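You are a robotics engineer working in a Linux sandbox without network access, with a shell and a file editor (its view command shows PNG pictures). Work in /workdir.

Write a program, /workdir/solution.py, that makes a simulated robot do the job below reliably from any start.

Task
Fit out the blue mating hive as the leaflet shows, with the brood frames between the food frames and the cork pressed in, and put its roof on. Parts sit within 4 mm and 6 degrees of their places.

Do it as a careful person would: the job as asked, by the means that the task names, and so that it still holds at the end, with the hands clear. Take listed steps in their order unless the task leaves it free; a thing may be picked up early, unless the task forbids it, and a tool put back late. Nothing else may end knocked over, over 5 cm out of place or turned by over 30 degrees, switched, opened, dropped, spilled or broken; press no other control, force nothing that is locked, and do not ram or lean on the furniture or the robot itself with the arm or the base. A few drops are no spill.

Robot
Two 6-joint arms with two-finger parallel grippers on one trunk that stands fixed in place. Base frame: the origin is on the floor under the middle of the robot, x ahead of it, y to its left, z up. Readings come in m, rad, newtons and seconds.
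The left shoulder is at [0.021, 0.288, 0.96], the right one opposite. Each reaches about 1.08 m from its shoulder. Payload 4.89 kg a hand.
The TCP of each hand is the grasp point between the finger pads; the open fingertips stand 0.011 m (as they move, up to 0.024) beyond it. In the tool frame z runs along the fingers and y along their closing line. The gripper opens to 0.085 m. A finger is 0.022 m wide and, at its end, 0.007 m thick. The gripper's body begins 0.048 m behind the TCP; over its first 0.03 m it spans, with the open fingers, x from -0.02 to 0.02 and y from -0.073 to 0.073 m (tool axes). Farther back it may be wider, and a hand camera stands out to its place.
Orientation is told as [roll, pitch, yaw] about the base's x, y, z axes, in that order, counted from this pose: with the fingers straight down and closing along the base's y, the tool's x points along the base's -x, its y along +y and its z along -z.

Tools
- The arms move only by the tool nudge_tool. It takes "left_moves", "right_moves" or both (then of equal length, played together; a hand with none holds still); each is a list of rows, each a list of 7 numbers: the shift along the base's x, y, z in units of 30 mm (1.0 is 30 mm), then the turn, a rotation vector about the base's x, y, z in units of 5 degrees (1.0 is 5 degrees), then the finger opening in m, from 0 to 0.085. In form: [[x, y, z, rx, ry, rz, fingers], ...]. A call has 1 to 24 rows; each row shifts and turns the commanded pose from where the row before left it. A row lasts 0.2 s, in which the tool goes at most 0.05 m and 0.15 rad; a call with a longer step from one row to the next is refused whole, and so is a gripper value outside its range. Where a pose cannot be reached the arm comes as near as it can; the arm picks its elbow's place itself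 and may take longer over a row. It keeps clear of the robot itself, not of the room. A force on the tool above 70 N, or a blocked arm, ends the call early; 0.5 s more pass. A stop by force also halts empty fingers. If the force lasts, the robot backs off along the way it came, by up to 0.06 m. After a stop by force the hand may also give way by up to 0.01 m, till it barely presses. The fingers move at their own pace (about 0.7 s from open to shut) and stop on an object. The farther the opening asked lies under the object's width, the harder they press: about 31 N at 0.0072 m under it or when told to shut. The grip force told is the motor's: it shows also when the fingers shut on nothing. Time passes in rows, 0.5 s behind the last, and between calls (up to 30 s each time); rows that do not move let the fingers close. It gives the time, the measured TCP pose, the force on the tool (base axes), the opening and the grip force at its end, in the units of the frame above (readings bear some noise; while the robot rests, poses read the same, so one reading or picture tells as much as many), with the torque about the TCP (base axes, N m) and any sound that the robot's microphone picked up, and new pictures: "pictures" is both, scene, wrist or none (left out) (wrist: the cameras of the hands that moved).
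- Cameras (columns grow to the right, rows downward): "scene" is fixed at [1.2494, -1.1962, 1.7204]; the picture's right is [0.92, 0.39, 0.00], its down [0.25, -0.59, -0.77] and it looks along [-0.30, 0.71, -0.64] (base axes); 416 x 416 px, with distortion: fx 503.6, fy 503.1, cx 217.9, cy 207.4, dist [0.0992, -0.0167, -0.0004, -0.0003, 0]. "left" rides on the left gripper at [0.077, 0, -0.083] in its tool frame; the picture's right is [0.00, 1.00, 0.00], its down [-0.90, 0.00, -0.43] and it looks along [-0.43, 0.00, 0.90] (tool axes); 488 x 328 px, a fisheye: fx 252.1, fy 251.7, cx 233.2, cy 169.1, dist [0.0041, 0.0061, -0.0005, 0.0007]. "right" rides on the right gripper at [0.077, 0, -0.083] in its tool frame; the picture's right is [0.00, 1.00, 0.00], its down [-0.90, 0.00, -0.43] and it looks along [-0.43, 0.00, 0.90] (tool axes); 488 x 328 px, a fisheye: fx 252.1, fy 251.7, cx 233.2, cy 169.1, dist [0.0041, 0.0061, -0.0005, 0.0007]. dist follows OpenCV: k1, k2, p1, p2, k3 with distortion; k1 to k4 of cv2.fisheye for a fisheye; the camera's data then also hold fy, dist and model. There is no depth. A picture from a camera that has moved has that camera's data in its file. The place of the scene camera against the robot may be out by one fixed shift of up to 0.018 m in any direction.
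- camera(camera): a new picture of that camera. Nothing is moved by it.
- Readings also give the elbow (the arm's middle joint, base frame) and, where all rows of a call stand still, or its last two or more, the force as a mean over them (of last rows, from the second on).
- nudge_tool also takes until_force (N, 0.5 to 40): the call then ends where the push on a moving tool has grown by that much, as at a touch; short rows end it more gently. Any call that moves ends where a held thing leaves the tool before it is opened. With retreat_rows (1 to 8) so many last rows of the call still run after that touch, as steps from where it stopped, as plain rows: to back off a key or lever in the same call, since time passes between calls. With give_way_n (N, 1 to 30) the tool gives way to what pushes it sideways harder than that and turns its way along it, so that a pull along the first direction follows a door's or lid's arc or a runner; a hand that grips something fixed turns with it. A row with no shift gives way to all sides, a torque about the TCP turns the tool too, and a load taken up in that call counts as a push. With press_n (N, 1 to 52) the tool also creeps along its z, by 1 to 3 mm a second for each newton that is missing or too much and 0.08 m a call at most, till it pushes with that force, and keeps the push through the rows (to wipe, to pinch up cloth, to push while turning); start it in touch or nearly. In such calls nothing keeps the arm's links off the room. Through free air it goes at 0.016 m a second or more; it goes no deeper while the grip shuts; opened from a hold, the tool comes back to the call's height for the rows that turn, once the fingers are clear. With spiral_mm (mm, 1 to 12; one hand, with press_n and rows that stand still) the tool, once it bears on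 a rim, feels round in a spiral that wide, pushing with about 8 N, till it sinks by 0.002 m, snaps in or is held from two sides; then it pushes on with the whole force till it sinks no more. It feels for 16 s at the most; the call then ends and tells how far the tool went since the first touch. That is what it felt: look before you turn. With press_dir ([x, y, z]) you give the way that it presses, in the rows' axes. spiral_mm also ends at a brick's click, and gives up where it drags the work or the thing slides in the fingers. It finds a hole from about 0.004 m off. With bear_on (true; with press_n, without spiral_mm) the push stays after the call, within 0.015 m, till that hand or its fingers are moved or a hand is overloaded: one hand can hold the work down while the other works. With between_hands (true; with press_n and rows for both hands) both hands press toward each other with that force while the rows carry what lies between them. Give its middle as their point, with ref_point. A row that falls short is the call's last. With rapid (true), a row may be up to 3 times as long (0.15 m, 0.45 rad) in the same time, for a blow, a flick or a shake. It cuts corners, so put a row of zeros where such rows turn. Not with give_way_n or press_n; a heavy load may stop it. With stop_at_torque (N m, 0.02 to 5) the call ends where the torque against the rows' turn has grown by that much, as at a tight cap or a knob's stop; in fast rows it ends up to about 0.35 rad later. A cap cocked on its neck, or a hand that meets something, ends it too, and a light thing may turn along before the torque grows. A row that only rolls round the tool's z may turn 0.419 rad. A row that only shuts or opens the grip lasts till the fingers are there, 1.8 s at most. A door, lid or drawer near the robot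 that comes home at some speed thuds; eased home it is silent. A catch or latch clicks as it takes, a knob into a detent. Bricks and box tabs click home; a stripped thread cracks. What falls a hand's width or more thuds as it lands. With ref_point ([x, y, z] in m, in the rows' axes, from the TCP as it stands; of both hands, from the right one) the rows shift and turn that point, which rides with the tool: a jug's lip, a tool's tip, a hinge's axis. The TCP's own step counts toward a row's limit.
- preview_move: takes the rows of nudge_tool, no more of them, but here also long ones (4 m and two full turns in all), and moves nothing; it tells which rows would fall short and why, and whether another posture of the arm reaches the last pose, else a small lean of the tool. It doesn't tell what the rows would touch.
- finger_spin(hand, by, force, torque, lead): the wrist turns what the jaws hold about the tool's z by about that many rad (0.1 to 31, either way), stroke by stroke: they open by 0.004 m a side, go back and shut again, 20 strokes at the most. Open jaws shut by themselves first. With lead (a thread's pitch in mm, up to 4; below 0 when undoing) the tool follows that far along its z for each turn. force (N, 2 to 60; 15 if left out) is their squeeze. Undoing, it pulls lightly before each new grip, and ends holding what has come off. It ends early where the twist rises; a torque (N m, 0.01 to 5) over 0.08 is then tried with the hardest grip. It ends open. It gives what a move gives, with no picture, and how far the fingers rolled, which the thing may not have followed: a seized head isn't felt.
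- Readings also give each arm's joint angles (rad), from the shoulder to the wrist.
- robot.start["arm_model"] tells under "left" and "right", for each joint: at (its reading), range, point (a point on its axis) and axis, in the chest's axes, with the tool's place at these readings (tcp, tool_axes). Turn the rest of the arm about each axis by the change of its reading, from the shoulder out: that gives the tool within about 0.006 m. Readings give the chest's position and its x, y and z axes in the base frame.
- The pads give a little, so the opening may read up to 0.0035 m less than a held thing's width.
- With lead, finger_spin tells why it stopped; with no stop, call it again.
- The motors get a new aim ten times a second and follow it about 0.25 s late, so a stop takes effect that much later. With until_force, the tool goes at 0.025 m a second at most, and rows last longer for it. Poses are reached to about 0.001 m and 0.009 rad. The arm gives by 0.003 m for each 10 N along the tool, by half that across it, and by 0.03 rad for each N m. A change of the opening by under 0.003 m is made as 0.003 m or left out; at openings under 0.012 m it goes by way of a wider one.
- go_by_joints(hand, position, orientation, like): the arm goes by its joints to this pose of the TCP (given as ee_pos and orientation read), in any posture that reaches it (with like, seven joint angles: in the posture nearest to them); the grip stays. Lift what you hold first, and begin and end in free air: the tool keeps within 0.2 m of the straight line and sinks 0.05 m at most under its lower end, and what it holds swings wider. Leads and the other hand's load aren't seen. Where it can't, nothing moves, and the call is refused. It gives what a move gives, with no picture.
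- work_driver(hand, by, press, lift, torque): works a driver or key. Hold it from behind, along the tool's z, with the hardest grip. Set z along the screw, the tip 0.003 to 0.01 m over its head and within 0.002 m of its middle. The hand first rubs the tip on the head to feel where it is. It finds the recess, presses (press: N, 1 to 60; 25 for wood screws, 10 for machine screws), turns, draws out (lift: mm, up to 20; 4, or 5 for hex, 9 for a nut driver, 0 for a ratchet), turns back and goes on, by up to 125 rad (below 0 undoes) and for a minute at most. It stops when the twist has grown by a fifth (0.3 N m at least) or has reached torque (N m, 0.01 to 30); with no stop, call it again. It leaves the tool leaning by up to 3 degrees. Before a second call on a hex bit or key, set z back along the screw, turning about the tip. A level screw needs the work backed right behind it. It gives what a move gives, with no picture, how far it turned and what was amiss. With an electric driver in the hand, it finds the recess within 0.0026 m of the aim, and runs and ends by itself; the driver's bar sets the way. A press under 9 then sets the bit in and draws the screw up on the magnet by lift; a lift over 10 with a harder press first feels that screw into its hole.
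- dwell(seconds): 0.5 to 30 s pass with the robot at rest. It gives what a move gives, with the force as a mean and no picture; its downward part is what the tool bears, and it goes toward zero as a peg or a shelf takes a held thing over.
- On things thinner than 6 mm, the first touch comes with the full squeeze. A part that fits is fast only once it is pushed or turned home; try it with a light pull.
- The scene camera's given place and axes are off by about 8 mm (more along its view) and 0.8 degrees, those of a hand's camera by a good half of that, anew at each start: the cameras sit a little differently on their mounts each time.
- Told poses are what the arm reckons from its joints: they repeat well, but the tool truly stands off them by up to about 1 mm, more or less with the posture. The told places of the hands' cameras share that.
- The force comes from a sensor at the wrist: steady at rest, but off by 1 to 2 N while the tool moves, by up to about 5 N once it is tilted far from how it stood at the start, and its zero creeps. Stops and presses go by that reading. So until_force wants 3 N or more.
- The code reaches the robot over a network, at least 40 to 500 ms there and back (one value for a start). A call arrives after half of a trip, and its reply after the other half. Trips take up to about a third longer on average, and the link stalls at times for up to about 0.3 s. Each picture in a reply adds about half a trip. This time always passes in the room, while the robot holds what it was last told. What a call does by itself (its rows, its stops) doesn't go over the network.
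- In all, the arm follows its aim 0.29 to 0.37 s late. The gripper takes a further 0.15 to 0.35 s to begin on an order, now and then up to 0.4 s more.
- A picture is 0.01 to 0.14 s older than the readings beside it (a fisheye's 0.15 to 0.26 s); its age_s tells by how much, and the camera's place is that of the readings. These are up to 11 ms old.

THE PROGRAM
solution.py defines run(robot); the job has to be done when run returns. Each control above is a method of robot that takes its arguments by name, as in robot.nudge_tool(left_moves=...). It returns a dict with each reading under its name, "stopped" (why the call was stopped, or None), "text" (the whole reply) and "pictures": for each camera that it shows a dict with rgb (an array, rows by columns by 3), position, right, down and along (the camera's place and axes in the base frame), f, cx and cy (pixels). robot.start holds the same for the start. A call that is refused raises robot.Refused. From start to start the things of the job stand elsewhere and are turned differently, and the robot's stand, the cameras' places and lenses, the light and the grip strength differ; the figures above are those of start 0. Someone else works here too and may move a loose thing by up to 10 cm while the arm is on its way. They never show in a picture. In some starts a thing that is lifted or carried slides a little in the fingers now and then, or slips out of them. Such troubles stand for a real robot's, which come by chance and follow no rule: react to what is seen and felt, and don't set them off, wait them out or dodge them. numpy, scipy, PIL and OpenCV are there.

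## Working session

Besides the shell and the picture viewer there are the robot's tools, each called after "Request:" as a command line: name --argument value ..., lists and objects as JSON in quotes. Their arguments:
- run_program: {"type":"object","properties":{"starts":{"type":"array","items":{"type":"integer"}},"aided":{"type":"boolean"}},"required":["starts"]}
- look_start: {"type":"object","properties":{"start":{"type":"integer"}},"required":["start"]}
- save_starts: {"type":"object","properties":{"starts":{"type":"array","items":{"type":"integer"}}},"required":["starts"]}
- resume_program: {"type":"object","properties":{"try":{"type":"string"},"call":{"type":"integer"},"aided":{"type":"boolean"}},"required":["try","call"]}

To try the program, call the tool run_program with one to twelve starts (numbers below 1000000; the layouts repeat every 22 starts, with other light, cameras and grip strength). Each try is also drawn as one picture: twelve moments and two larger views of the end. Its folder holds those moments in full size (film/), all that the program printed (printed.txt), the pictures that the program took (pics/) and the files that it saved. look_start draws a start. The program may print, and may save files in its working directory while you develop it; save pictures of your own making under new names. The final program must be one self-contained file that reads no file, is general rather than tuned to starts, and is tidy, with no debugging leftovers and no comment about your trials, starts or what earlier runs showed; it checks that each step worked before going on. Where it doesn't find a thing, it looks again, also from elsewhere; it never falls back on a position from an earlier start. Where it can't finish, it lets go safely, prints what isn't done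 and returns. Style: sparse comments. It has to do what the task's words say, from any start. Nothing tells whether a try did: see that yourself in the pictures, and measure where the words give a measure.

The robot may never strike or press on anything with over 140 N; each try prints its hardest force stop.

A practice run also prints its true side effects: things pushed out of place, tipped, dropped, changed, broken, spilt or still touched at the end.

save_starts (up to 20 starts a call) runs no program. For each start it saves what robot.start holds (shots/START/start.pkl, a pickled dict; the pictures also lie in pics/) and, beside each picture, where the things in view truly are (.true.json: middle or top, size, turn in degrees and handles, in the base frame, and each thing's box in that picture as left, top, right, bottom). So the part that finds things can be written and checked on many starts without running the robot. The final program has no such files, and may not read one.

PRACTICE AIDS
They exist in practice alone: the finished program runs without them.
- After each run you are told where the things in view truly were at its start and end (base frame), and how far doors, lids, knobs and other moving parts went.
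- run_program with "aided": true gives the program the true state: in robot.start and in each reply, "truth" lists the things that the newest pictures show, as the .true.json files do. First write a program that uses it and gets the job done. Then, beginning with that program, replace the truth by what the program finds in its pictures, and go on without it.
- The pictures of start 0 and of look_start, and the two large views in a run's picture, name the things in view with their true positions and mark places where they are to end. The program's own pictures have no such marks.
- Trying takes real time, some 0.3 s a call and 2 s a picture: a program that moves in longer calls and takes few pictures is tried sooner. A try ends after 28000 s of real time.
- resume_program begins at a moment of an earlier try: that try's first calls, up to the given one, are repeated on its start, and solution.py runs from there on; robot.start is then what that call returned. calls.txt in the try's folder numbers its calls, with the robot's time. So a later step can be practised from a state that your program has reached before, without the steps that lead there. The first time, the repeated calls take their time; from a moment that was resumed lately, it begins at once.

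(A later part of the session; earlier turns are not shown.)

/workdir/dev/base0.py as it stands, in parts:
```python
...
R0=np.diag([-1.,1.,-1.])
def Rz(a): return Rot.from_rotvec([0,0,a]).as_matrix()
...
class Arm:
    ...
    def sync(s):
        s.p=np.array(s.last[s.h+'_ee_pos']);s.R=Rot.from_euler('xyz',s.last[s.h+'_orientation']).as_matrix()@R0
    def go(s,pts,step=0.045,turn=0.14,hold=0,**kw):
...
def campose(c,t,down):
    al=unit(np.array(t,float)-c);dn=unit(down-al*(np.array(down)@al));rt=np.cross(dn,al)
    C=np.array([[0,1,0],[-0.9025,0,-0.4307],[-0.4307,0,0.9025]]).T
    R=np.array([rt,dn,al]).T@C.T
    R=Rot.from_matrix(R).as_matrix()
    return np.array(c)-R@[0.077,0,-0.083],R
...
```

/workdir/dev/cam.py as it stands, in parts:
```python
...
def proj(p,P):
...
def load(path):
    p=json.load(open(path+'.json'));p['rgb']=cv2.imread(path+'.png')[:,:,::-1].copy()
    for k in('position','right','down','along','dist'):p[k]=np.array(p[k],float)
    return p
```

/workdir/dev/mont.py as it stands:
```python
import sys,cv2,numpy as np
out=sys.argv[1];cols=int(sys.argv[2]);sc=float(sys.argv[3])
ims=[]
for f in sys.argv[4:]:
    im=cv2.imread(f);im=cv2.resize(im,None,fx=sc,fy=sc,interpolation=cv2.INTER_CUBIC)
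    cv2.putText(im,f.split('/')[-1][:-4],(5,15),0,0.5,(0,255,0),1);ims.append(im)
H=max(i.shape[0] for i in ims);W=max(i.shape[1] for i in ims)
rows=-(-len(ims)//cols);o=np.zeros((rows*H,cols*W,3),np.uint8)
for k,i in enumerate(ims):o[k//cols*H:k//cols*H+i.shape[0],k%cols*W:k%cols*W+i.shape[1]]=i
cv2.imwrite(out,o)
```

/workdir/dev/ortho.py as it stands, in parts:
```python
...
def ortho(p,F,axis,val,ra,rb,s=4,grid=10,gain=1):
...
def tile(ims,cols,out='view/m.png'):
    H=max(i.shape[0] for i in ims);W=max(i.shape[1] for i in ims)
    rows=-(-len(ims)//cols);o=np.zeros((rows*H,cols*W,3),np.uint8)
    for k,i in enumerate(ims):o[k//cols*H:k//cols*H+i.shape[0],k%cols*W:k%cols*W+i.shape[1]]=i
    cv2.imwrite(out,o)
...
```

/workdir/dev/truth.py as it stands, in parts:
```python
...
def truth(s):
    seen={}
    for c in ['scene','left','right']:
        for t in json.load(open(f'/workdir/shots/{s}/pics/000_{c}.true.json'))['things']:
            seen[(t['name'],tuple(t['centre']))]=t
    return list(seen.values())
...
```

View /workdir/view/m.png

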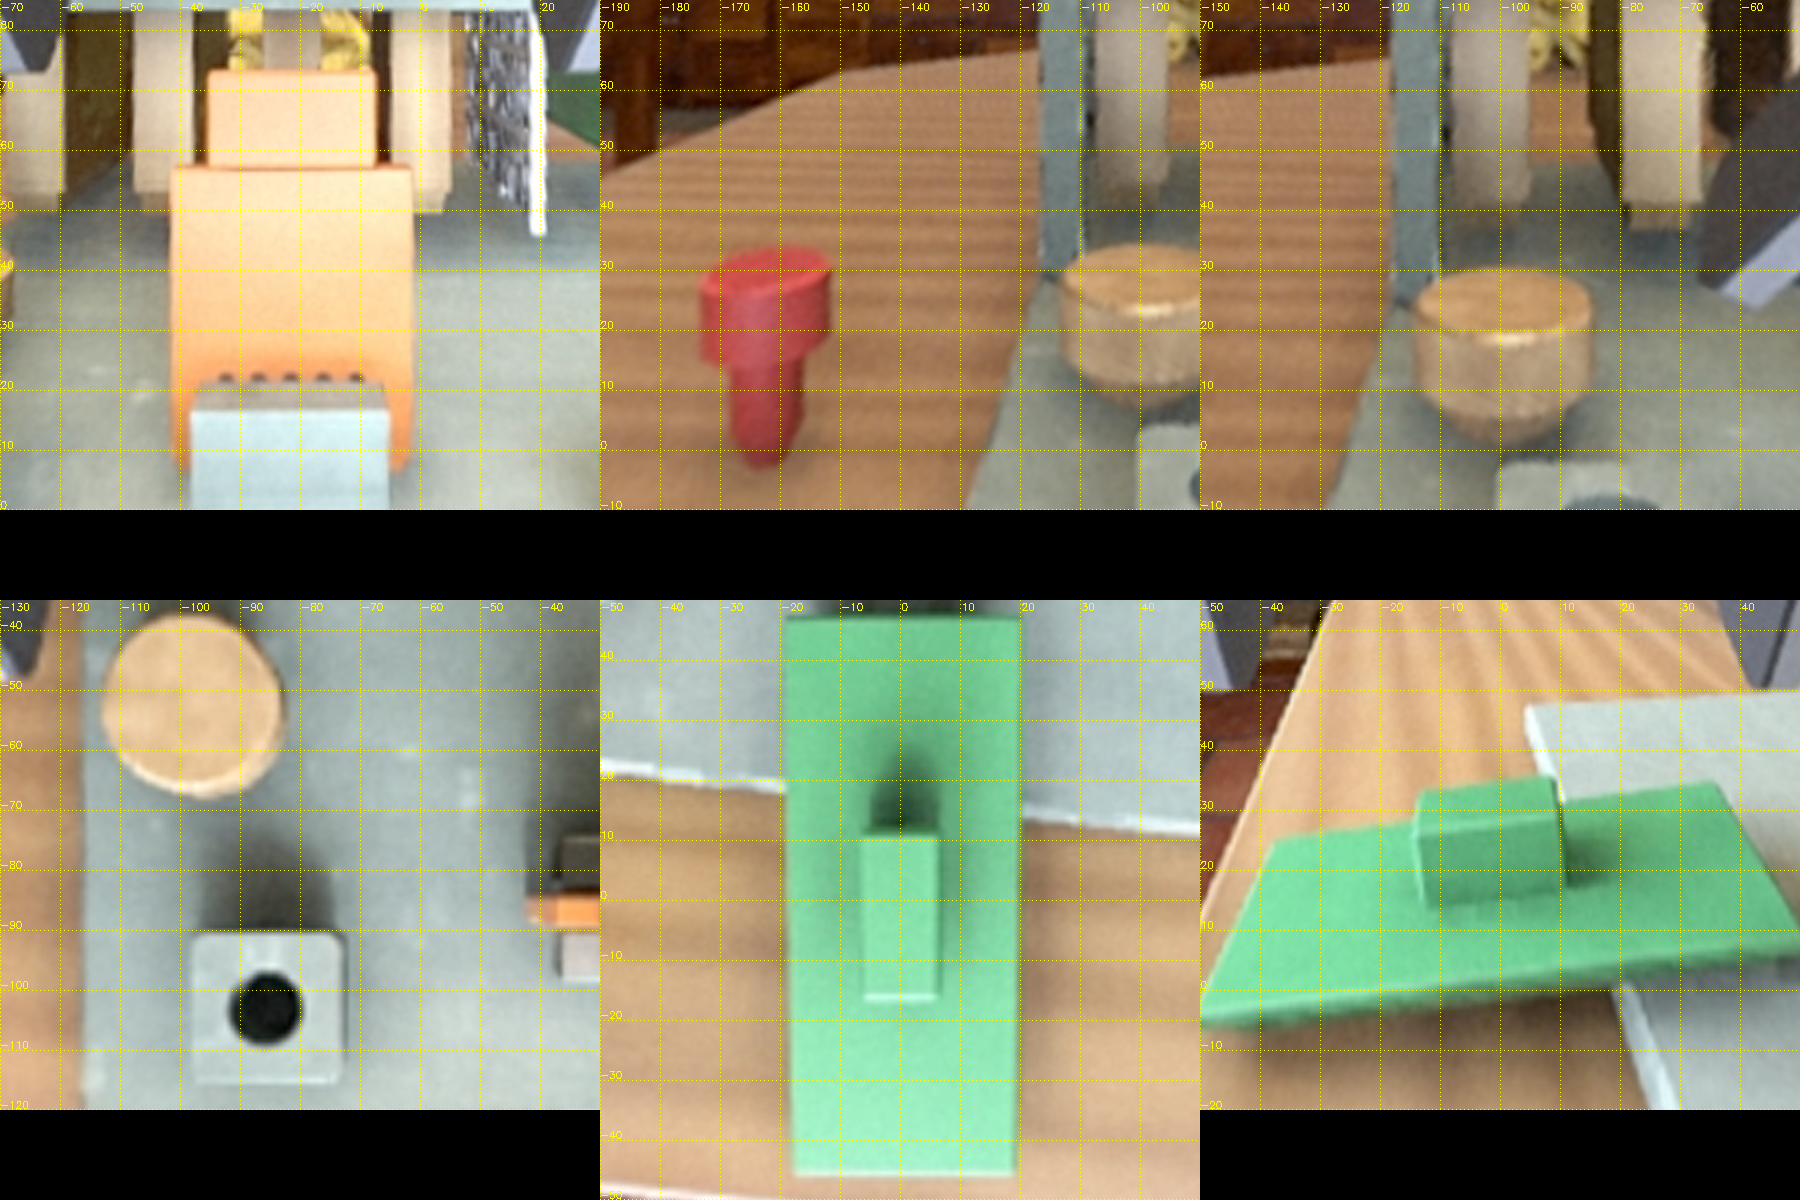

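View /workdir/view/m2.png

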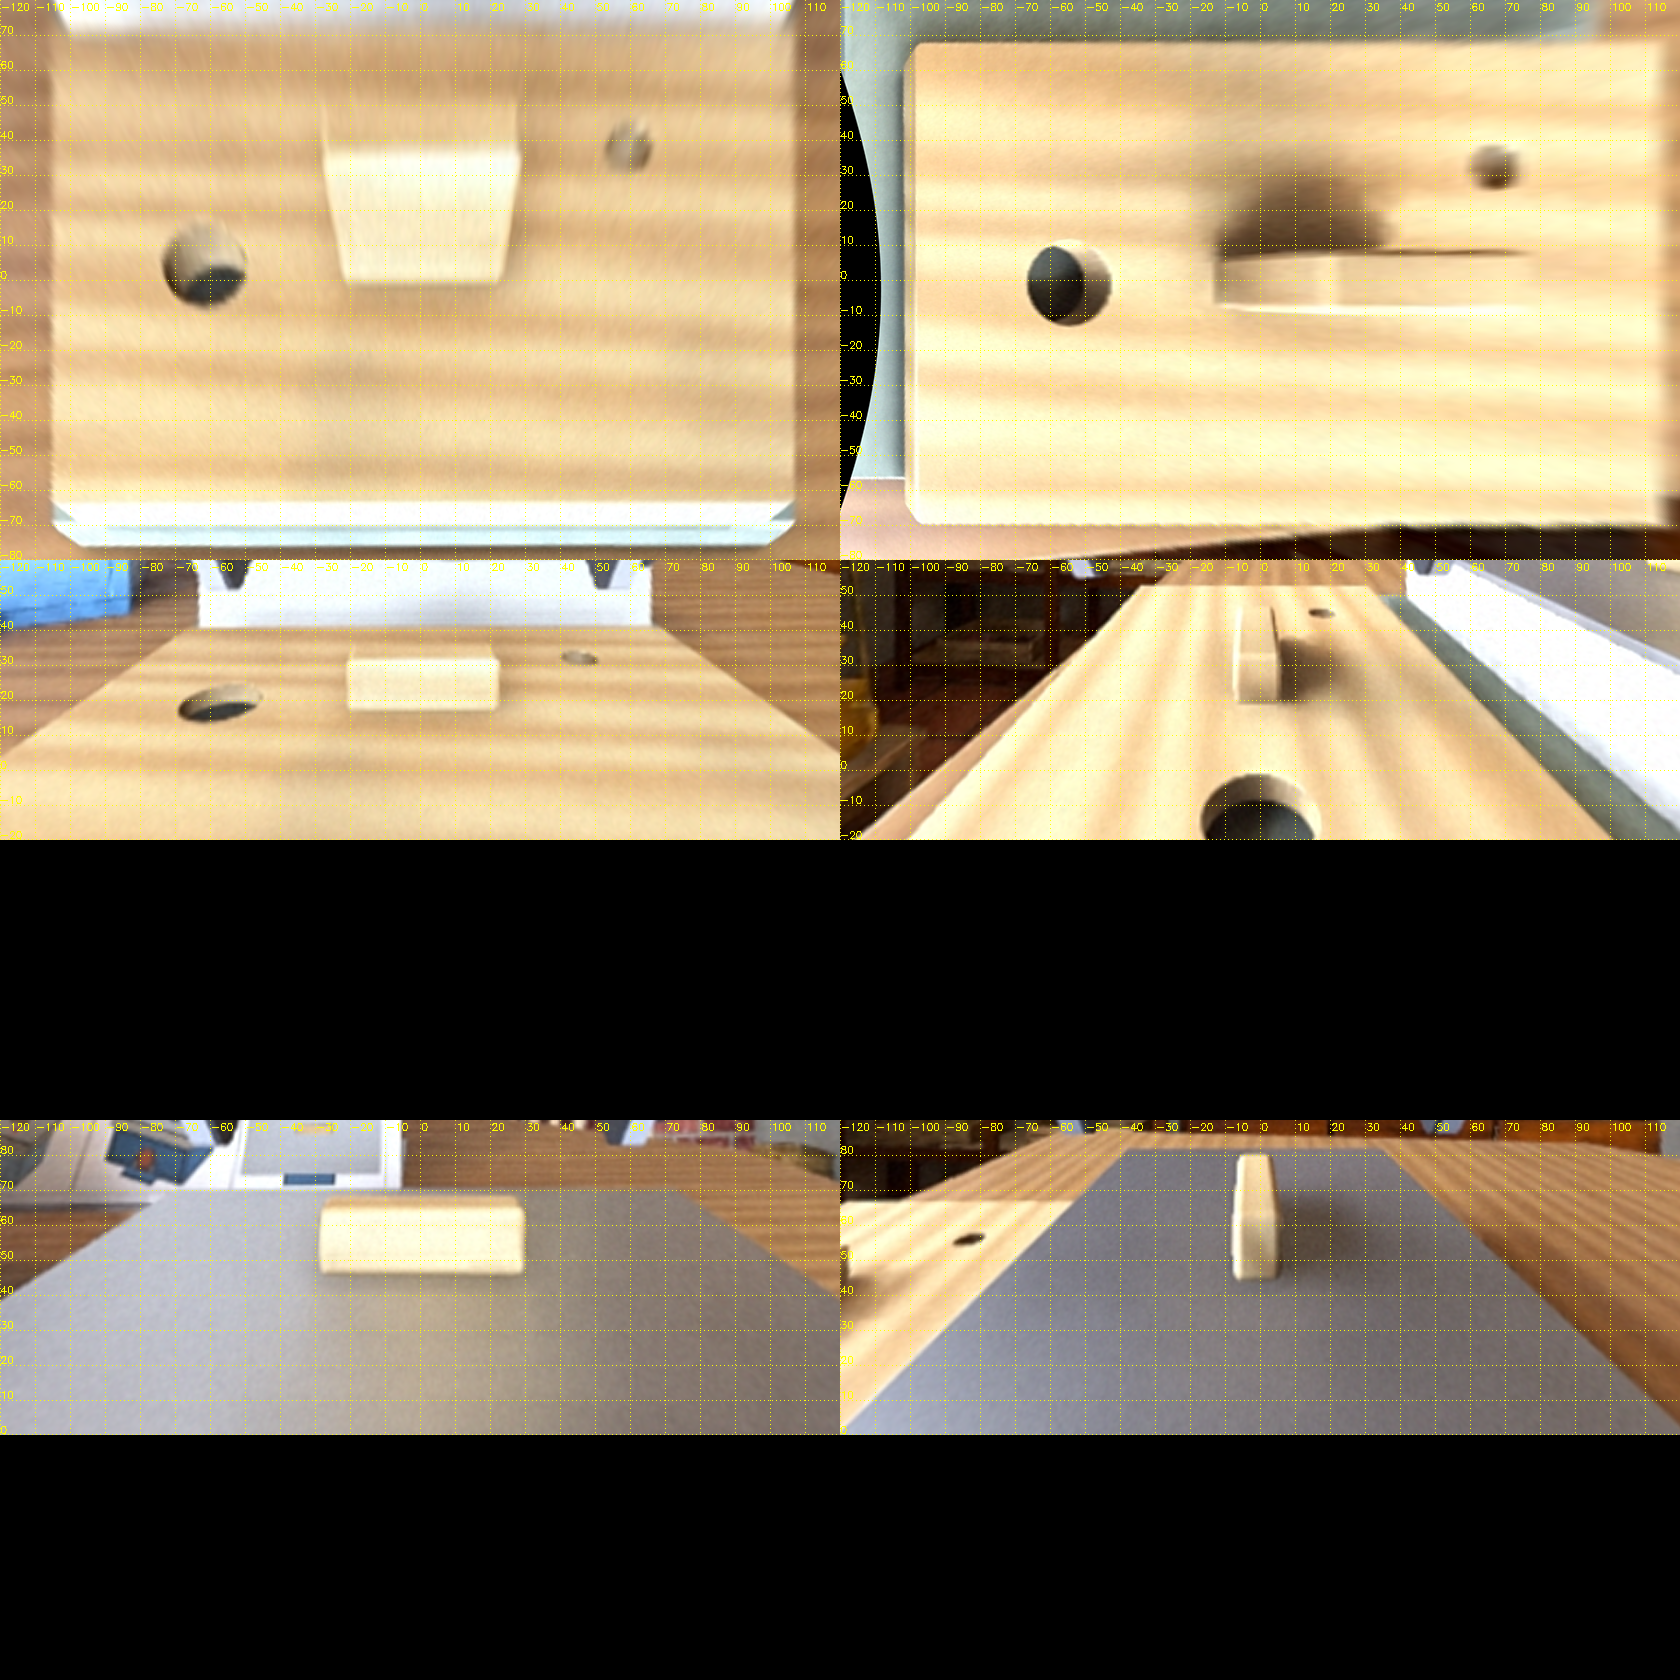

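```bash
cd /workdir
cat > /tmp/t.py <<'E'
import sys,pickle;sys.path.insert(0,'/workdir/dev')
from base0 import *;from truth import truth
def slack(p,R):
    z=R[:,2];w=p-z*0.2424-np.array([0.06,-0.42,0.96])
    r=np.hypot(w[0],w[1]);d4=0.134
    az=np.arctan2(w[1],w[0])-np.arcsin(d4/r);f=np.array([np.cos(az),np.sin(az),0]);l=np.array([-f[1],f[0],0])
    e=np.cross(z,l);e/=np.linalg.norm(e)
    v=w-l*d4-0.1*e
    return 0.817-np.linalg.norm(v)
def tool(az,tilt):
    h=np.array([np.cos(az),np.sin(az),0]);z=h*np.sin(tilt)+np.array([0,0,-np.cos(tilt)]);y=np.array([-h[1],h[0],0]);return np.array([np.cross(y,z),y,z]).T
for s in range(22):
    T={t['name']:t for t in truth(s)}
    h=T['hive body'];a=np.radians(h['yaw']);R=Rz(a);c=np.array([*h['centre'][:2],0.745])+R@[0,0.013,0]
    sl=[]
    for tl in(0,10,20,30,45):
        Q=tool(a+np.pi/2,np.radians(tl));tip=c+R@[0,-0.07,0.105]
        sl.append(int(1000*slack(tip-Q[:,2]*0.015,Q)))
    out=[]
    for n,z,off in(('hive roof',0.803,0.0),('hive roof',0.803,0.018),('inner cover',0.771,0)):
        t=T[n];az=np.radians(t['yaw']);
        if np.cos(az)<0:az+=np.pi
        v=[]
        for tl in(0,15,30,45,60,70):
            Q=tool(az,np.radians(tl));v.append(int(1000*slack(np.array([*t['centre'][:2],z])-Q[:,2]*0.012-off*np.array([np.cos(az),np.sin(az),0]),Q)))
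        out.append(v)
    far=min(slack(c+R@[x,0,0.21],tool(0,0)) for x in(-0.07,0.07))
    print(s,h['yaw'],'slide',sl,'far',int(far*1000),'roof',T['hive roof']['yaw'],out[0][2:],out[1][2:],'cover',out[2][:5],(h['yaw']-T['inner cover']['yaw']+180)%360-180)
E
python3 /tmp/t.py
```

```text
0 109.0 slide [32, -15, -63, -110, -175] far 66 roof -48.0 [-40, -19, -19, -34] [-29, -8, -8, -24] cover [-2, 46, 84, 106, 103] 157.0
1 147.0 slide [44, 7, -30, -67, -122] far 28 roof -23.0 [-39, -7, 2, -5] [-22, 9, 18, 10] cover [-98, -34, 15, 47, 55] 170.0
2 -164.0 slide [120, 121, 120, 119, 114] far 25 roof -49.0 [-17, 3, 3, -10] [-6, 14, 14, 0] cover [49, 86, 114, 128, 121] 81.0
3 157.0 slide [56, 26, -3, -34, -79] far 18 roof -49.0 [-49, -28, -28, -43] [-38, -17, -18, -33] cover [14, 71, 116, 142, 143] -165.0
4 17.0 slide [115, 105, 94, 80, 57] far 34 roof -36.0 [-38, -10, -6, -16] [-23, 3, 7, -3] cover [-49, 8, 54, 81, 85] 53.0
5 64.0 slide [152, 108, 65, 23, -36] far 146 roof -26.0 [-9, 22, 31, 24] [7, 39, 48, 40] cover [15, 67, 108, 130, 129] -64.0
6 117.0 slide [114, 68, 22, -22, -85] far 130 roof -36.0 [-13, 13, 17, 6] [0, 27, 31, 19] cover [32, 83, 124, 146, 144] 163.0
7 82.0 slide [23, -20, -65, -109, -171] far 30 roof -50.0 [-64, -48, -50, -66] [-56, -40, -42, -58] cover [-24, 9, 35, 48, 43] 143.0
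8 -47.0 slide [197, 233, 268, 299, 336] far 76 roof 42.0 [-7, 21, 29, 17] [4, 33, 42, 29] cover [-33, 17, 58, 81, 81] 2.0
9 -84.0 slide [211, 259, 304, 343, 386] far 108 roof 136.0 [-42, -21, -21, -36] [-31, -10, -10, -25] cover [7, 57, 96, 117, 115] -37.0
10 34.0 slide [42, 22, 1, -20, -56] far -19 roof 163.0 [0, 32, 41, 34] [17, 48, 57, 49] cover [39, 93, 135, 158, 157] -106.0
11 49.0 slide [99, 67, 35, 2, -45] far 59 roof -39.0 [-36, -13, -12, -26] [-24, -2, -1, -15] cover [6, 58, 98, 120, 119] 88.0
12 107.0 slide [194, 147, 99, 54, -9] far 215 roof -64.0 [-59, -43, -45, -61] [-51, -35, -37, -53] cover [14, 54, 85, 101, 96] 171.0
13 48.0 slide [171, 135, 98, 61, 7] far 142 roof 171.0 [-22, 13, 26, 20] [-4, 31, 44, 38] cover [9, 67, 112, 138, 140] -88.0
14 67.0 slide [78, 35, -8, -50, -110] far 76 roof -45.0 [-40, -15, -12, -25] [-27, -2, 0, -13] cover [-30, 24, 67, 92, 93] 112.0
15 -24.0 slide [175, 197, 218, 236, 258] far 57 roof -51.0 [40, 62, 62, 46] [52, 73, 72, 57] cover [72, 123, 163, 184, 181] 27.0
16 112.0 slide [120, 73, 26, -19, -83] far 143 roof -43.0 [-9, 12, 13, -1] [2, 24, 24, 9] cover [-46, 12, 58, 86, 90] 146.0
17 32.0 slide [191, 168, 143, 118, 78] far 129 roof -46.0 [24, 46, 46, 31] [35, 57, 56, 41] cover [90, 144, 185, 208, 206] -104.0
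18 -26.0 slide [191, 208, 222, 235, 249] far 77 roof -41.0 [-3, 23, 27, 16] [10, 37, 41, 29] cover [-17, 41, 87, 114, 118] 15.0
19 33.0 slide [120, 95, 68, 40, -1] far 66 roof -41.0 [-11, 13, 16, 4] [1, 26, 29, 17] cover [19, 71, 111, 134, 132] 80.0
20 27.0 slide [135, 110, 84, 56, 14] far 80 roof -57.0 [-44, -25, -25, -41] [-34, -15, -16, -31] cover [24, 78, 120, 143, 143] -105.0
21 29.0 slide [95, 74, 53, 30, -5] far 31 roof -53.0 [-4, 14, 13, -2] [5, 24, 22, 6] cover [29, 78, 117, 138, 135] 80.0
```

```bash
cd /workdir
cat dev/base0.py > solution.py; cat >> solution.py <<'E'
def run(robot):
    B=Arm(robot,'left');A=Arm(robot,'right')
    P=np.array([0.5,-0.2,1.1])
    A.go([(P,R0,0.028)],hold=4)
    p,Q=campose(P+[0,0.24,0.05],P+[0,0,0.05],np.array([0,0,1.]))
    B.go([(p+[0,0.1,0.05],Q,None),(p,Q,None)],hold=2,pictures='wrist')
    A.go([(P,Rz(np.pi/2)@R0,0.028)],hold=2);robot.camera(camera='left')
    A.go([(P,Rz(np.pi/2)@R0,0.085)],hold=5);robot.camera(camera='left')
    A.go([(P,Rz(np.pi/2)@R0,0.003)],hold=6);robot.camera(camera='left');robot.camera(camera='right')
    B.go([([0.35,0.55,1.15],R0,None)])
    P=np.array([0.8,-0.3,1.0]);A.go([(P,R0,0.03)],hold=3,pictures='wrist')
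    def show(r):print(((np.array(r['right_ee_pos'])-P)*1000).round(1),r['right_orientation'],r['right_force'],round(r['time_s'],1))
    for i in range(3):show(robot.nudge_tool(right_moves=[[0,0,0,0,0,0,0.03]]))
    print('x steps .3')
    for i in range(8):show(robot.nudge_tool(right_moves=[[0.01,0,0,0,0,0,0.03]]))
    print('y steps .3')
    for i in range(6):show(robot.nudge_tool(right_moves=[[0,0.01,0,0,0,0,0.03]]))
    print('z 10')
    for i in range(6):show(robot.nudge_tool(right_moves=[[0,0,-1/3,0,0,0,0.03]]))
    print('rot .2')
    for i in range(5):show(robot.nudge_tool(right_moves=[[0,0,0,0,0,0.04,0.03]]))
E
```

```text
(no output)
```

Request:
run_program --starts '[15]'

```text
start 15: the program ran to its end; ended at 48 s after 39 calls; force stops 0; side effects: none; picture: runs/008_start15/film.png
truly, at the start (base frame, m): hive body middle [0.817, -0.305, 0.809], turned -24.0 degrees; frame feeder middle [0.686, -0.184, 0.813], turned -45.0 degrees; queen excluder middle [0.653, -0.151, 0.811], turned -45.0 degrees; food frame middle [0.546, -0.044, 0.814], turned -45.0 degrees; brood frame middle [0.601, -0.099, 0.814], turned -45.0 degrees; brood frame middle [0.629, -0.126, 0.814], turned -45.0 degrees; food frame middle [0.573, -0.071, 0.814], turned -45.0 degrees; feeder lid middle [0.512, -0.29, 0.762], turned -39.0 degrees; entrance slide middle [0.504, -0.2, 0.786], turned -45.0 degrees; inner cover middle [0.889, -0.618, 0.765], turned -51.0 degrees; queen cell holder middle [0.422, -0.083, 0.761], turned -87.0 degrees; hive roof middle [1.018, -0.514, 0.782], turned -51.0 degrees; vent cork middle [0.474, -0.12, 0.762], turned -45.0 degrees; frame rack middle [0.58, -0.155, 0.795], turned -45.0 degrees
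truly, at the end (base frame, m): hive body middle [0.817, -0.305, 0.809], turned -24.0 degrees; frame feeder middle [0.686, -0.184, 0.813], turned -45.0 degrees; queen excluder middle [0.653, -0.151, 0.811], turned -45.0 degrees; food frame middle [0.546, -0.044, 0.814], turned -45.0 degrees; brood frame middle [0.601, -0.099, 0.814], turned -45.0 degrees; brood frame middle [0.629, -0.126, 0.814], turned -45.0 degrees; food frame middle [0.573, -0.071, 0.814], turned -45.0 degrees; feeder lid middle [0.512, -0.29, 0.762], turned -39.0 degrees; entrance slide middle [0.504, -0.2, 0.786], turned -45.0 degrees; inner cover middle [0.889, -0.618, 0.765], turned -51.0 degrees; queen cell holder middle [0.422, -0.083, 0.761], turned -87.0 degrees; hive roof middle [1.018, -0.514, 0.782], turned -51.0 degrees; vent cork middle [0.474, -0.12, 0.762], turned -45.0 degrees; frame rack middle [0.58, -0.155, 0.795], turned -45.0 degrees; leaflet middle [1.082, -0.167, 0.878], turned -50.0 degrees; roof board middle [0.958, -0.563, 0.749], turned -51.0 degrees
right err [0.1 0.5 0.1] [-0.11  0.    0.  ] stop None F [0.1, -0.5, -0.3] gap 0.0284
left err [0.6 0.2 0.5] [-0.03  0.12  0.02] stop None F [-3.2, 4.6, 0.0] gap 0.0853
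right err [0.  0.4 0.1] [ 0.    0.   -0.22] stop None F [0.1, 0.4, -0.3] gap 0.0284
right err [0.  0.  0.1] [0.   0.   0.07] stop None F [0.2, -0.2, 0.2] gap 0.0853
right err [0.  0.  0.1] [0.   0.   0.07] stop None F [0.3, -0.2, 0.3] gap 0.0029
left err [-0.3 -0.9 -0.5] [-0.52  0.   -0.17] stop None F [-0.6, -0.3, 0.1] gap 0.0853
right err [0.1 0.1 0.1] [ 0.29  0.11 -0.  ] stop None F [0.2, -0.1, 0.1] gap 0.0299
[0.1 0.  0.1] [0.005, 0.002, 0.0] [-0.1, 0.1, -0.3] 23.5
[0.1 0.  0.1] [0.005, 0.002, 0.0] [0.0, -0.1, -0.1] 24.4
[0.1 0.  0.1] [0.005, 0.002, 0.0] [-0.1, 0.1, -0.1] 25.3
x steps .3
[0.1 0.  0.1] [0.005, 0.002, 0.0] [-0.3, 0.1, -0.2] 26.2
[0.1 0.  0.1] [0.005, 0.002, 0.0] [-0.3, 0.0, -0.1] 27.1
[1.  0.2 0. ] [0.005, 0.002, 0.0] [-0.2, -0.1, -0.3] 27.9
[1.  0.2 0. ] [0.005, 0.002, 0.0] [-0.2, -0.2, -0.2] 28.8
[1.  0.2 0. ] [0.005, 0.002, 0.0] [-0.2, -0.1, -0.1] 29.7
[ 2.1  0.2 -0.1] [0.005, 0.002, 0.0] [-0.3, -0.1, 0.2] 30.6
[ 2.1  0.2 -0.1] [0.005, 0.002, 0.0] [0.0, -0.1, 0.1] 31.5
[ 2.1  0.2 -0.1] [0.005, 0.002, 0.0] [-0.3, -0.1, 0.1] 32.4
y steps .3
[ 2.1  0.2 -0.1] [0.005, 0.002, 0.0] [-0.3, -0.2, 0.2] 33.2
[2.2 1.  0. ] [0.005, 0.002, 0.0] [-0.2, -0.1, 0.0] 34.1
[2.2 1.  0. ] [0.005, 0.002, 0.0] [-0.3, -0.1, -0.1] 35.0
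[2.2 1.  0. ] [0.005, 0.002, 0.0] [-0.4, 0.1, 0.2] 35.9
[2.2 1.  0. ] [0.005, 0.002, 0.0] [-0.3, -0.1, -0.1] 36.8
[ 2.2  2.  -0.2] [0.005, 0.002, 0.0] [-0.1, 0.0, -0.1] 37.7
z 10
[ 2.3  2.1 -9.4] [0.005, 0.002, 0.0] [0.0, 0.0, -0.1] 38.7
[  2.3   2.2 -20. ] [0.005, 0.002, 0.0] [-0.4, -0.1, 0.4] 39.6
[  2.3   2.3 -29.5] [0.005, 0.002, 0.0] [0.1, -0.1, 0.1] 40.4
[  2.4   2.1 -39.6] [0.005, 0.002, 0.0] [0.1, -0.1, 0.4] 41.3
[  2.6   2.  -50.2] [0.005, 0.002, 0.0] [-0.5, 0.1, 0.2] 42.4
[  2.4   2.4 -59.4] [0.005, 0.002, 0.0] [0.1, 0.3, 0.3] 43.2
rot .2
[  2.4   2.3 -59.7] [0.005, 0.002, 0.0] [-0.3, 0.1, 0.1] 44.1
[  2.4   2.3 -59.7] [0.005, 0.002, 0.009] [-0.3, 0.1, 0.1] 45.0
[  2.4   2.3 -59.7] [0.005, 0.002, 0.009] [-0.3, 0.2, 0.1] 45.9
[  2.4   2.3 -59.7] [0.005, 0.002, 0.009] [-0.2, -0.1, 0.1] 46.8
[  2.4   2.3 -59.7] [0.005, 0.002, 0.017] [-0.6, 0.1, 0.0] 47.7
```

```bash
cd /workdir
ls runs/008_start15/pics/*.png | xargs -n1 basename | tr '\n' ' '; cat > /tmp/t.py <<'E'
import sys;sys.path.insert(0,'/workdir/dev')
from ortho import *
fs=sorted(glob.glob('runs/008_start15/pics/*left.png'))
ps=[load(f[:-4]) for f in fs]
G=(np.array([0.5,-0.2,1.1]),np.eye(3))
k=dict(s=3,grid=10,gain=2.2)
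tile([ortho(ps[1],G,'y',20,(-120,70),(-40,200),**k),ortho(ps[2],G,'y',10,(-90,90),(-40,200),**k),ortho(ps[4],G,'y',10,(-90,90),(-40,200),**k)],3)
E
python3 /tmp/t.py
```

```text
000_left.png 000_right.png 000_scene.png 002_left.png 005_left.png 008_left.png 010_left.png 011_right.png 014_right.png 
```

View /workdir/view/m.png

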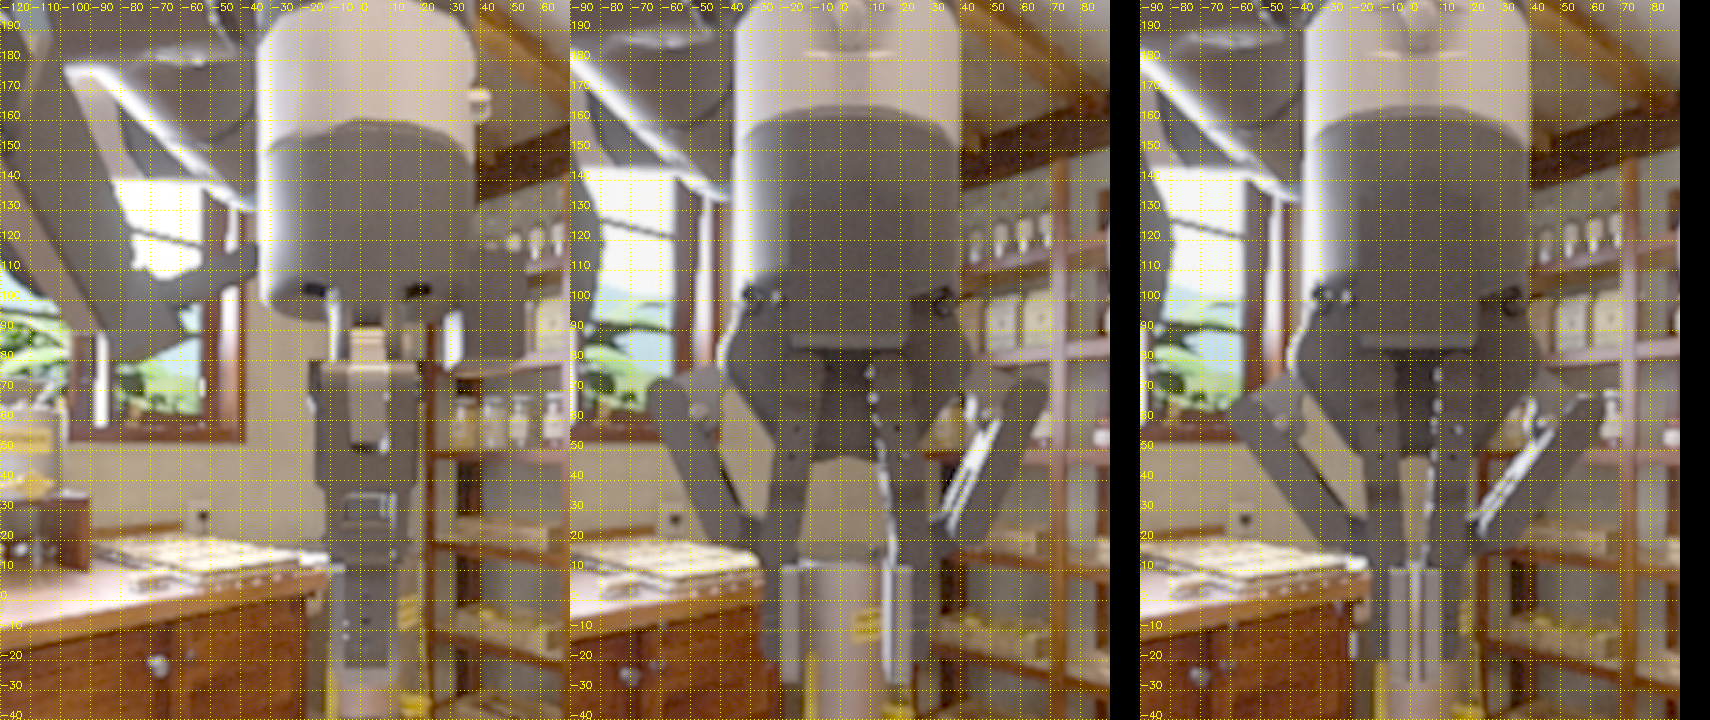

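```bash
cd /workdir
cat dev/base0.py > solution.py; cat >> solution.py <<'E'
def tool(az,tilt):
    h=np.array([np.cos(az),np.sin(az),0]);z=h*np.sin(tilt)+np.array([0,0,-np.cos(tilt)]);y=np.array([-h[1],h[0],0]);return np.array([np.cross(y,z),y,z]).T
def run(robot):
    B=Arm(robot,'left');B.go([([0.35,0.55,1.15],B.R,None)])
    A=Arm(robot,'right')
    T={t['name']:t for t in robot.start['truth']}
    def tr(r,*names):
        print([(t['name'],t['centre'],t['yaw'],t['tilt']) for t in r['truth'] if t['name'] in names])
    Q=tool(0,np.radians(10));c=np.array([*T['hive roof']['centre'][:2],0.791])+Rz(np.radians(-51))@[-0.08,-0.03,0]
    A.go([([0.8,-0.5,1.05],Q,0.0),(c+[0,0,0.1],Q,None),(c+[0,0,0.035],Q,None)],hold=2)
    A.go([(c+[0,0,0.0],Q,None)],until_force=4);print(A.p)
    d=Rz(np.radians(-51))@[-0.003,0.0,0]/0.03
    for n in (5,10,20):
        r=robot.nudge_tool(right_moves=[[*map(float,d),0,0,0,0.0]]*6,press_n=n,press_dir=[0,0,-1],pictures='scene');print(n,r['right_ee_pos'],r['right_force'],r['stopped']);tr(r,'hive roof','roof board')
    print(r['text'][-600:])
    A.last=r;A.sync();A.go([(A.p+[0,0,0.1],Q,0.04)])
    # weigh cover
    t=T['inner cover'];Q=tool(np.radians(t['yaw']),0);c=np.array([*t['centre'][:2],0.765+0.024])
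    A.go([(c+[0,0,0.1],Q,0.04),(c,Q,None)],hold=3)
    r=A.go([(c,Q,0.0)],hold=5);print(r['right_gripper_force'])
    r=A.go([(c+[0,0,0.12],Q,0.0)],hold=4,pictures='both');print(r['right_mean force'],r['right_moment']);tr(r,'inner cover')
    r=A.go([(c+[0,0,0.2],tool(np.radians(t['yaw']),np.radians(-0)),0.0)],hold=4,pictures='scene')
    r=A.go([(c+[0,0,0.01],Q,0.0)]);r=A.go([(c-[0,0,0.01],Q,0.0)],until_force=4);print(A.p-c)
    A.go([(A.p,Q,0.04)],hold=3);r=A.go([(A.p+[0,0,0.15],Q,0.04)],hold=4,pictures='scene');print(r['right_mean force'])
    # is hive loose
    t=T['hive body'];R=Rz(np.radians(t['yaw']));c=np.array([*t['centre'][:2],0.745])+R@[0,0.013,0];Q=tool(np.radians(t['yaw']),0)
    A.go([([*A.p[:2],1.0],Q,0.0),(c+R@[-0.06,0,0.2],Q,None),(c+R@[-0.06,0,0.14],Q,None)])
    r=A.go([(c+R@[-0.1,0,0.14],Q,None)],step=0.003,until_force=15,pictures='scene');print(R.T@(A.p-c));tr(r,'hive body')
    r=A.go([(c+R@[-0.06,0,0.14],Q,None),(c+R@[-0.06,0,0.2],Q,None)],pictures='scene');tr(r,'hive body')
E
```

```text
(no output)
```

Request:
run_program --starts '[15]' --aided true

```text
start 15: the program ran to its end; ended at 41 s after 18 calls; force stops 0; side effects: none; picture: runs/009_start15/film.png
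truly, at the start (base frame, m): hive body middle [0.817, -0.305, 0.809], turned -24.0 degrees; frame feeder middle [0.686, -0.184, 0.813], turned -45.0 degrees; queen excluder middle [0.653, -0.151, 0.811], turned -45.0 degrees; food frame middle [0.546, -0.044, 0.814], turned -45.0 degrees; brood frame middle [0.601, -0.099, 0.814], turned -45.0 degrees; brood frame middle [0.629, -0.126, 0.814], turned -45.0 degrees; food frame middle [0.573, -0.071, 0.814], turned -45.0 degrees; feeder lid middle [0.512, -0.29, 0.762], turned -39.0 degrees; entrance slide middle [0.504, -0.2, 0.786], turned -45.0 degrees; inner cover middle [0.889, -0.618, 0.765], turned -51.0 degrees; queen cell holder middle [0.422, -0.083, 0.761], turned -87.0 degrees; hive roof middle [1.018, -0.514, 0.782], turned -51.0 degrees; vent cork middle [0.474, -0.12, 0.762], turned -45.0 degrees; frame rack middle [0.58, -0.155, 0.795], turned -45.0 degrees
truly, at the end (base frame, m): hive body middle [0.801, -0.294, 0.809], turned -25.0 degrees; frame feeder middle [0.686, -0.184, 0.813], turned -45.0 degrees; queen excluder middle [0.653, -0.151, 0.811], turned -45.0 degrees; food frame middle [0.546, -0.044, 0.814], turned -45.0 degrees; brood frame middle [0.601, -0.099, 0.814], turned -45.0 degrees; brood frame middle [0.629, -0.126, 0.814], turned -45.0 degrees; food frame middle [0.573, -0.071, 0.814], turned -45.0 degrees; feeder lid middle [0.512, -0.29, 0.762], turned -39.0 degrees; entrance slide middle [0.504, -0.2, 0.786], turned -45.0 degrees; inner cover middle [0.889, -0.618, 0.765], turned -51.0 degrees; queen cell holder middle [0.422, -0.083, 0.761], turned -87.0 degrees; hive roof middle [0.994, -0.485, 0.782], turned -51.0 degrees; vent cork middle [0.474, -0.12, 0.762],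 turned -45.0 degrees; frame rack middle [0.58, -0.155, 0.795], turned -45.0 degrees; leaflet middle [1.082, -0.167, 0.878], turned -50.0 degrees; roof board middle [0.957, -0.563, 0.749], turned -51.0 degrees
4576, 0.8164] [1.4, -2.6, 5.3] None
[('hive roof', [1.015, -0.511, 0.782], -51.0, 0), ('roof board', [0.958, -0.563, 0.749], -51.0, 0)]
10 [0.9229, -0.4452, 0.8163] [3.2, -3.9, 9.5] None
[('hive roof', [1.004, -0.498, 0.782], -51.0, 0), ('roof board', [0.957, -0.563, 0.749], -51.0, 0)]
20 [0.9114, -0.4301, 0.8132] [0.6, -2.0, 16.5] None
[('hive roof', [0.993, -0.482, 0.803], -51.0, 14), ('roof board', [0.957, -0.563, 0.749], -51.0, 0)]
: 0.1
left_joint angles: [-0.855, -0.487, 0.0, 1.913, 1.424, 1.571, -0.853]
left_elbow: [-0.0651, 0.2651, 1.3352]
right_ee_pos: [0.9114, -0.4301, 0.8132]
right_orientation: [0.007, -0.171, -0.005]
right_force: [0.6, -2.0, 16.5]
right_moment: [0.2, 0.22, -0.19]
right_finger_gap: 0.0
right_gripper_force: 15.9
right_joint angles: [-0.18, 0.958, 0.0, 1.061, 2.185, 1.534, -0.173]
right_elbow: [0.4029, -0.4751, 1.204]
right joints allow a turn about the tool's z of: [3.142, -2.793]
chest position: [-0.0004, 0.0002, 0.9599]
chest axes: [[1.0, 0.0, 0.0005], [0.0, 1.0, -0.0002], [-0.0005, 0.0002, 1.0]]
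right err [-1.5  0.4 -9.5] [-0.11 -0.14  0.27] stop None F [-0.5, 0.9, 0.0] gap 0.04
right err [0.2 0.1 0.2] [-0.18  0.22 -0.11] stop None F [-0.1, 0.5, 0.1] gap 0.04
right err [0.3 0.1 0.1] [-0.11  0.13 -0.11] stop None F [-0.3, 0.6, 0.2] gap 0.0139
22.9
right err [-0.7  0.1  0. ] [-0.06 -0.2  -0.11] stop None F [0.2, 0.6, -1.6] gap 0.0139
[-0.16, 0.3, -1.09] [-0.06, 0.02, 0.01]
[('inner cover', [0.889, -0.618, 0.885], -51.0, 0)]
right err [ 0.6  0.1 -0.5] [ 0.2  -0.06  0.41] stop None F [-0.3, -0.2, -1.0] gap 0.0139
right err [ 0.1 -0.1  0.9] [ 0.26  0.14 -0.11] stop None F [0.1, -0.4, -0.1] gap 0.0139
right err [ 0.1  0.  10.2] [-0.27  0.15 -0.11] stop stopped in row 1 (right hand): the force on the tool changed by as much as was asked; the commanded pose now lies on the row's line, as far along as the tool got F [-0.7, 0.5, 1.9] gap 0.0139
[1.e-04 0.e+00 2.e-04]
right err [-0.1 -0.1  0.1] [ 0.25 -0.31 -0.11] stop None F [-0.1, 0.2, 0.6] gap 0.0403
right err [-0.2  0.1 -0.2] [ 0.25  0.06 -0.05] stop None F [-0.3, 0.3, 0.0] gap 0.0403
[-0.33, 0.31, 0.28]
right err [-0.8  0.1 -0.2] [-0.41  0.06  0.28] stop None F [0.0, 0.3, 0.6] gap 0.0
right err [0.2 0.2 0.8] [ 0.1  -0.05 -0.18] stop None F [2.2, -0.8, 0.6] gap 0.0
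[-0.09990858  0.00020517  0.1408    ]
[('hive body', [0.801, -0.294, 0.809], -25.0, 0)]
right err [ 0.   0.1 -0.6] [ 0.1  -0.05 -0.18] stop None F [0.1, 0.0, -0.3] gap 0.0
[('hive body', [0.801, -0.294, 0.809], -25.0, 0)]
```

```bash
cd /workdir
cat > /tmp/t.py <<'E'
import sys;sys.path.insert(0,'/workdir/dev')
from cam import *;from truth import truth
from base0 import Rz
pts={'hive body':[(-97,13,128),(97,13,128),(0,76,128)],'feeder lid':[(0,30,16),(0,-30,16)],'queen cell holder':[(0,0,35)],'vent cork':[(0,0,27)],'entrance slide':[(0,0,50)],'food frame':[(0,35,102),(0,-35,102)],'brood frame':[(0,35,102),(0,-35,102)],'inner cover':[(30,-35,17),(-30,35,17)],'hive roof':[(60,-35,46),(-60,35,46)],'frame rack':[(40,-100,8),(-50,-30,8),(170,-150,0),(-180,-30,0)]}
out={}
for s in range(24):
  for c in('scene','left','right'):
    p=load(f'shots/{s}/pics/000_{c}');T=json.load(open(f'shots/{s}/pics/000_{c}.true.json'))['things']
    hsv=cv2.cvtColor(p['rgb'].astype(np.float32)/255,cv2.COLOR_RGB2HSV)
    for t in T:
        for i,q in enumerate(pts.get(t['name'],[])):
            if c=='scene' and t['name'] not in('inner cover','hive roof','frame rack'):continue
            if c!='scene' and t['name'] in('inner cover','hive roof'):continue
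            u,v=proj(p,np.array([*t['centre'][:2],0.745])+Rz(np.radians(t['yaw']))@np.array(q)/1000).round().astype(int)
            if 0<=u<hsv.shape[1] and 0<=v<hsv.shape[0]:
                out.setdefault(t['name'] if not(t['name']=='frame rack' and i>1) else 'table',[]).append(hsv[v,u])
for k,v in out.items():
    v=np.array(v);v[:,0]=(v[:,0]+40)%360-40
    print(k,len(v),*[np.percentile(v[:,i],[10,25,50,75,90]).round(2 if i else 0) for i in range(3)])
E
python3 /tmp/t.py; python3 dev/mont.py view/m.png 4 0.9 shots/{2,3,6,7,9,11,14,17,18,19,20,21}/pics/000_left.png
```

```text
inner cover 48 [30. 30. 32. 34. 36.] [0.34 0.39 0.44 0.48 0.52] [0.59 0.76 0.84 0.89 0.95]
hive roof 48 [ 3. 19. 23. 27. 32.] [0.05 0.14 0.21 0.26 0.29] [0.38 0.43 0.55 0.63 0.76]
frame rack 144 [ 36.  45.  54.  68. 117.] [0.09 0.13 0.17 0.26 0.43] [0.42 0.55 0.66 0.77 0.88]
table 142 [25. 26. 27. 29. 31.] [0.45 0.49 0.53 0.57 0.6 ] [0.6  0.7  0.78 0.88 0.97]
hive body 138 [ 30. 204. 208. 220. 240.] [0.09 0.14 0.33 0.45 0.53] [0.26 0.4  0.65 0.82 0.94]
food frame 188 [39. 41. 43. 47. 51.] [0.55 0.62 0.72 0.79 0.83] [0.76 0.84 0.94 1.   1.  ]
brood frame 192 [16. 17. 18. 19. 19.] [0.55 0.59 0.63 0.67 0.69] [0.45 0.51 0.56 0.62 0.67]
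feeder lid 96 [117. 122. 127. 132. 137.] [0.37 0.41 0.44 0.46 0.48] [0.65 0.7  0.77 0.85 0.92]
entrance slide 48 [20. 21. 30. 41. 52.] [0.24 0.35 0.55 0.74 0.77] [0.59 0.62 0.93 1.   1.  ]
queen cell holder 48 [ 1.  3.  4.  7. 15.] [0.51 0.58 0.66 0.69 0.74] [0.69 0.8  0.87 0.96 1.  ]
vent cork 48 [29. 31. 32. 34. 40.] [0.36 0.45 0.5  0.53 0.55] [0.83 0.89 0.95 0.99 1.  ]
```

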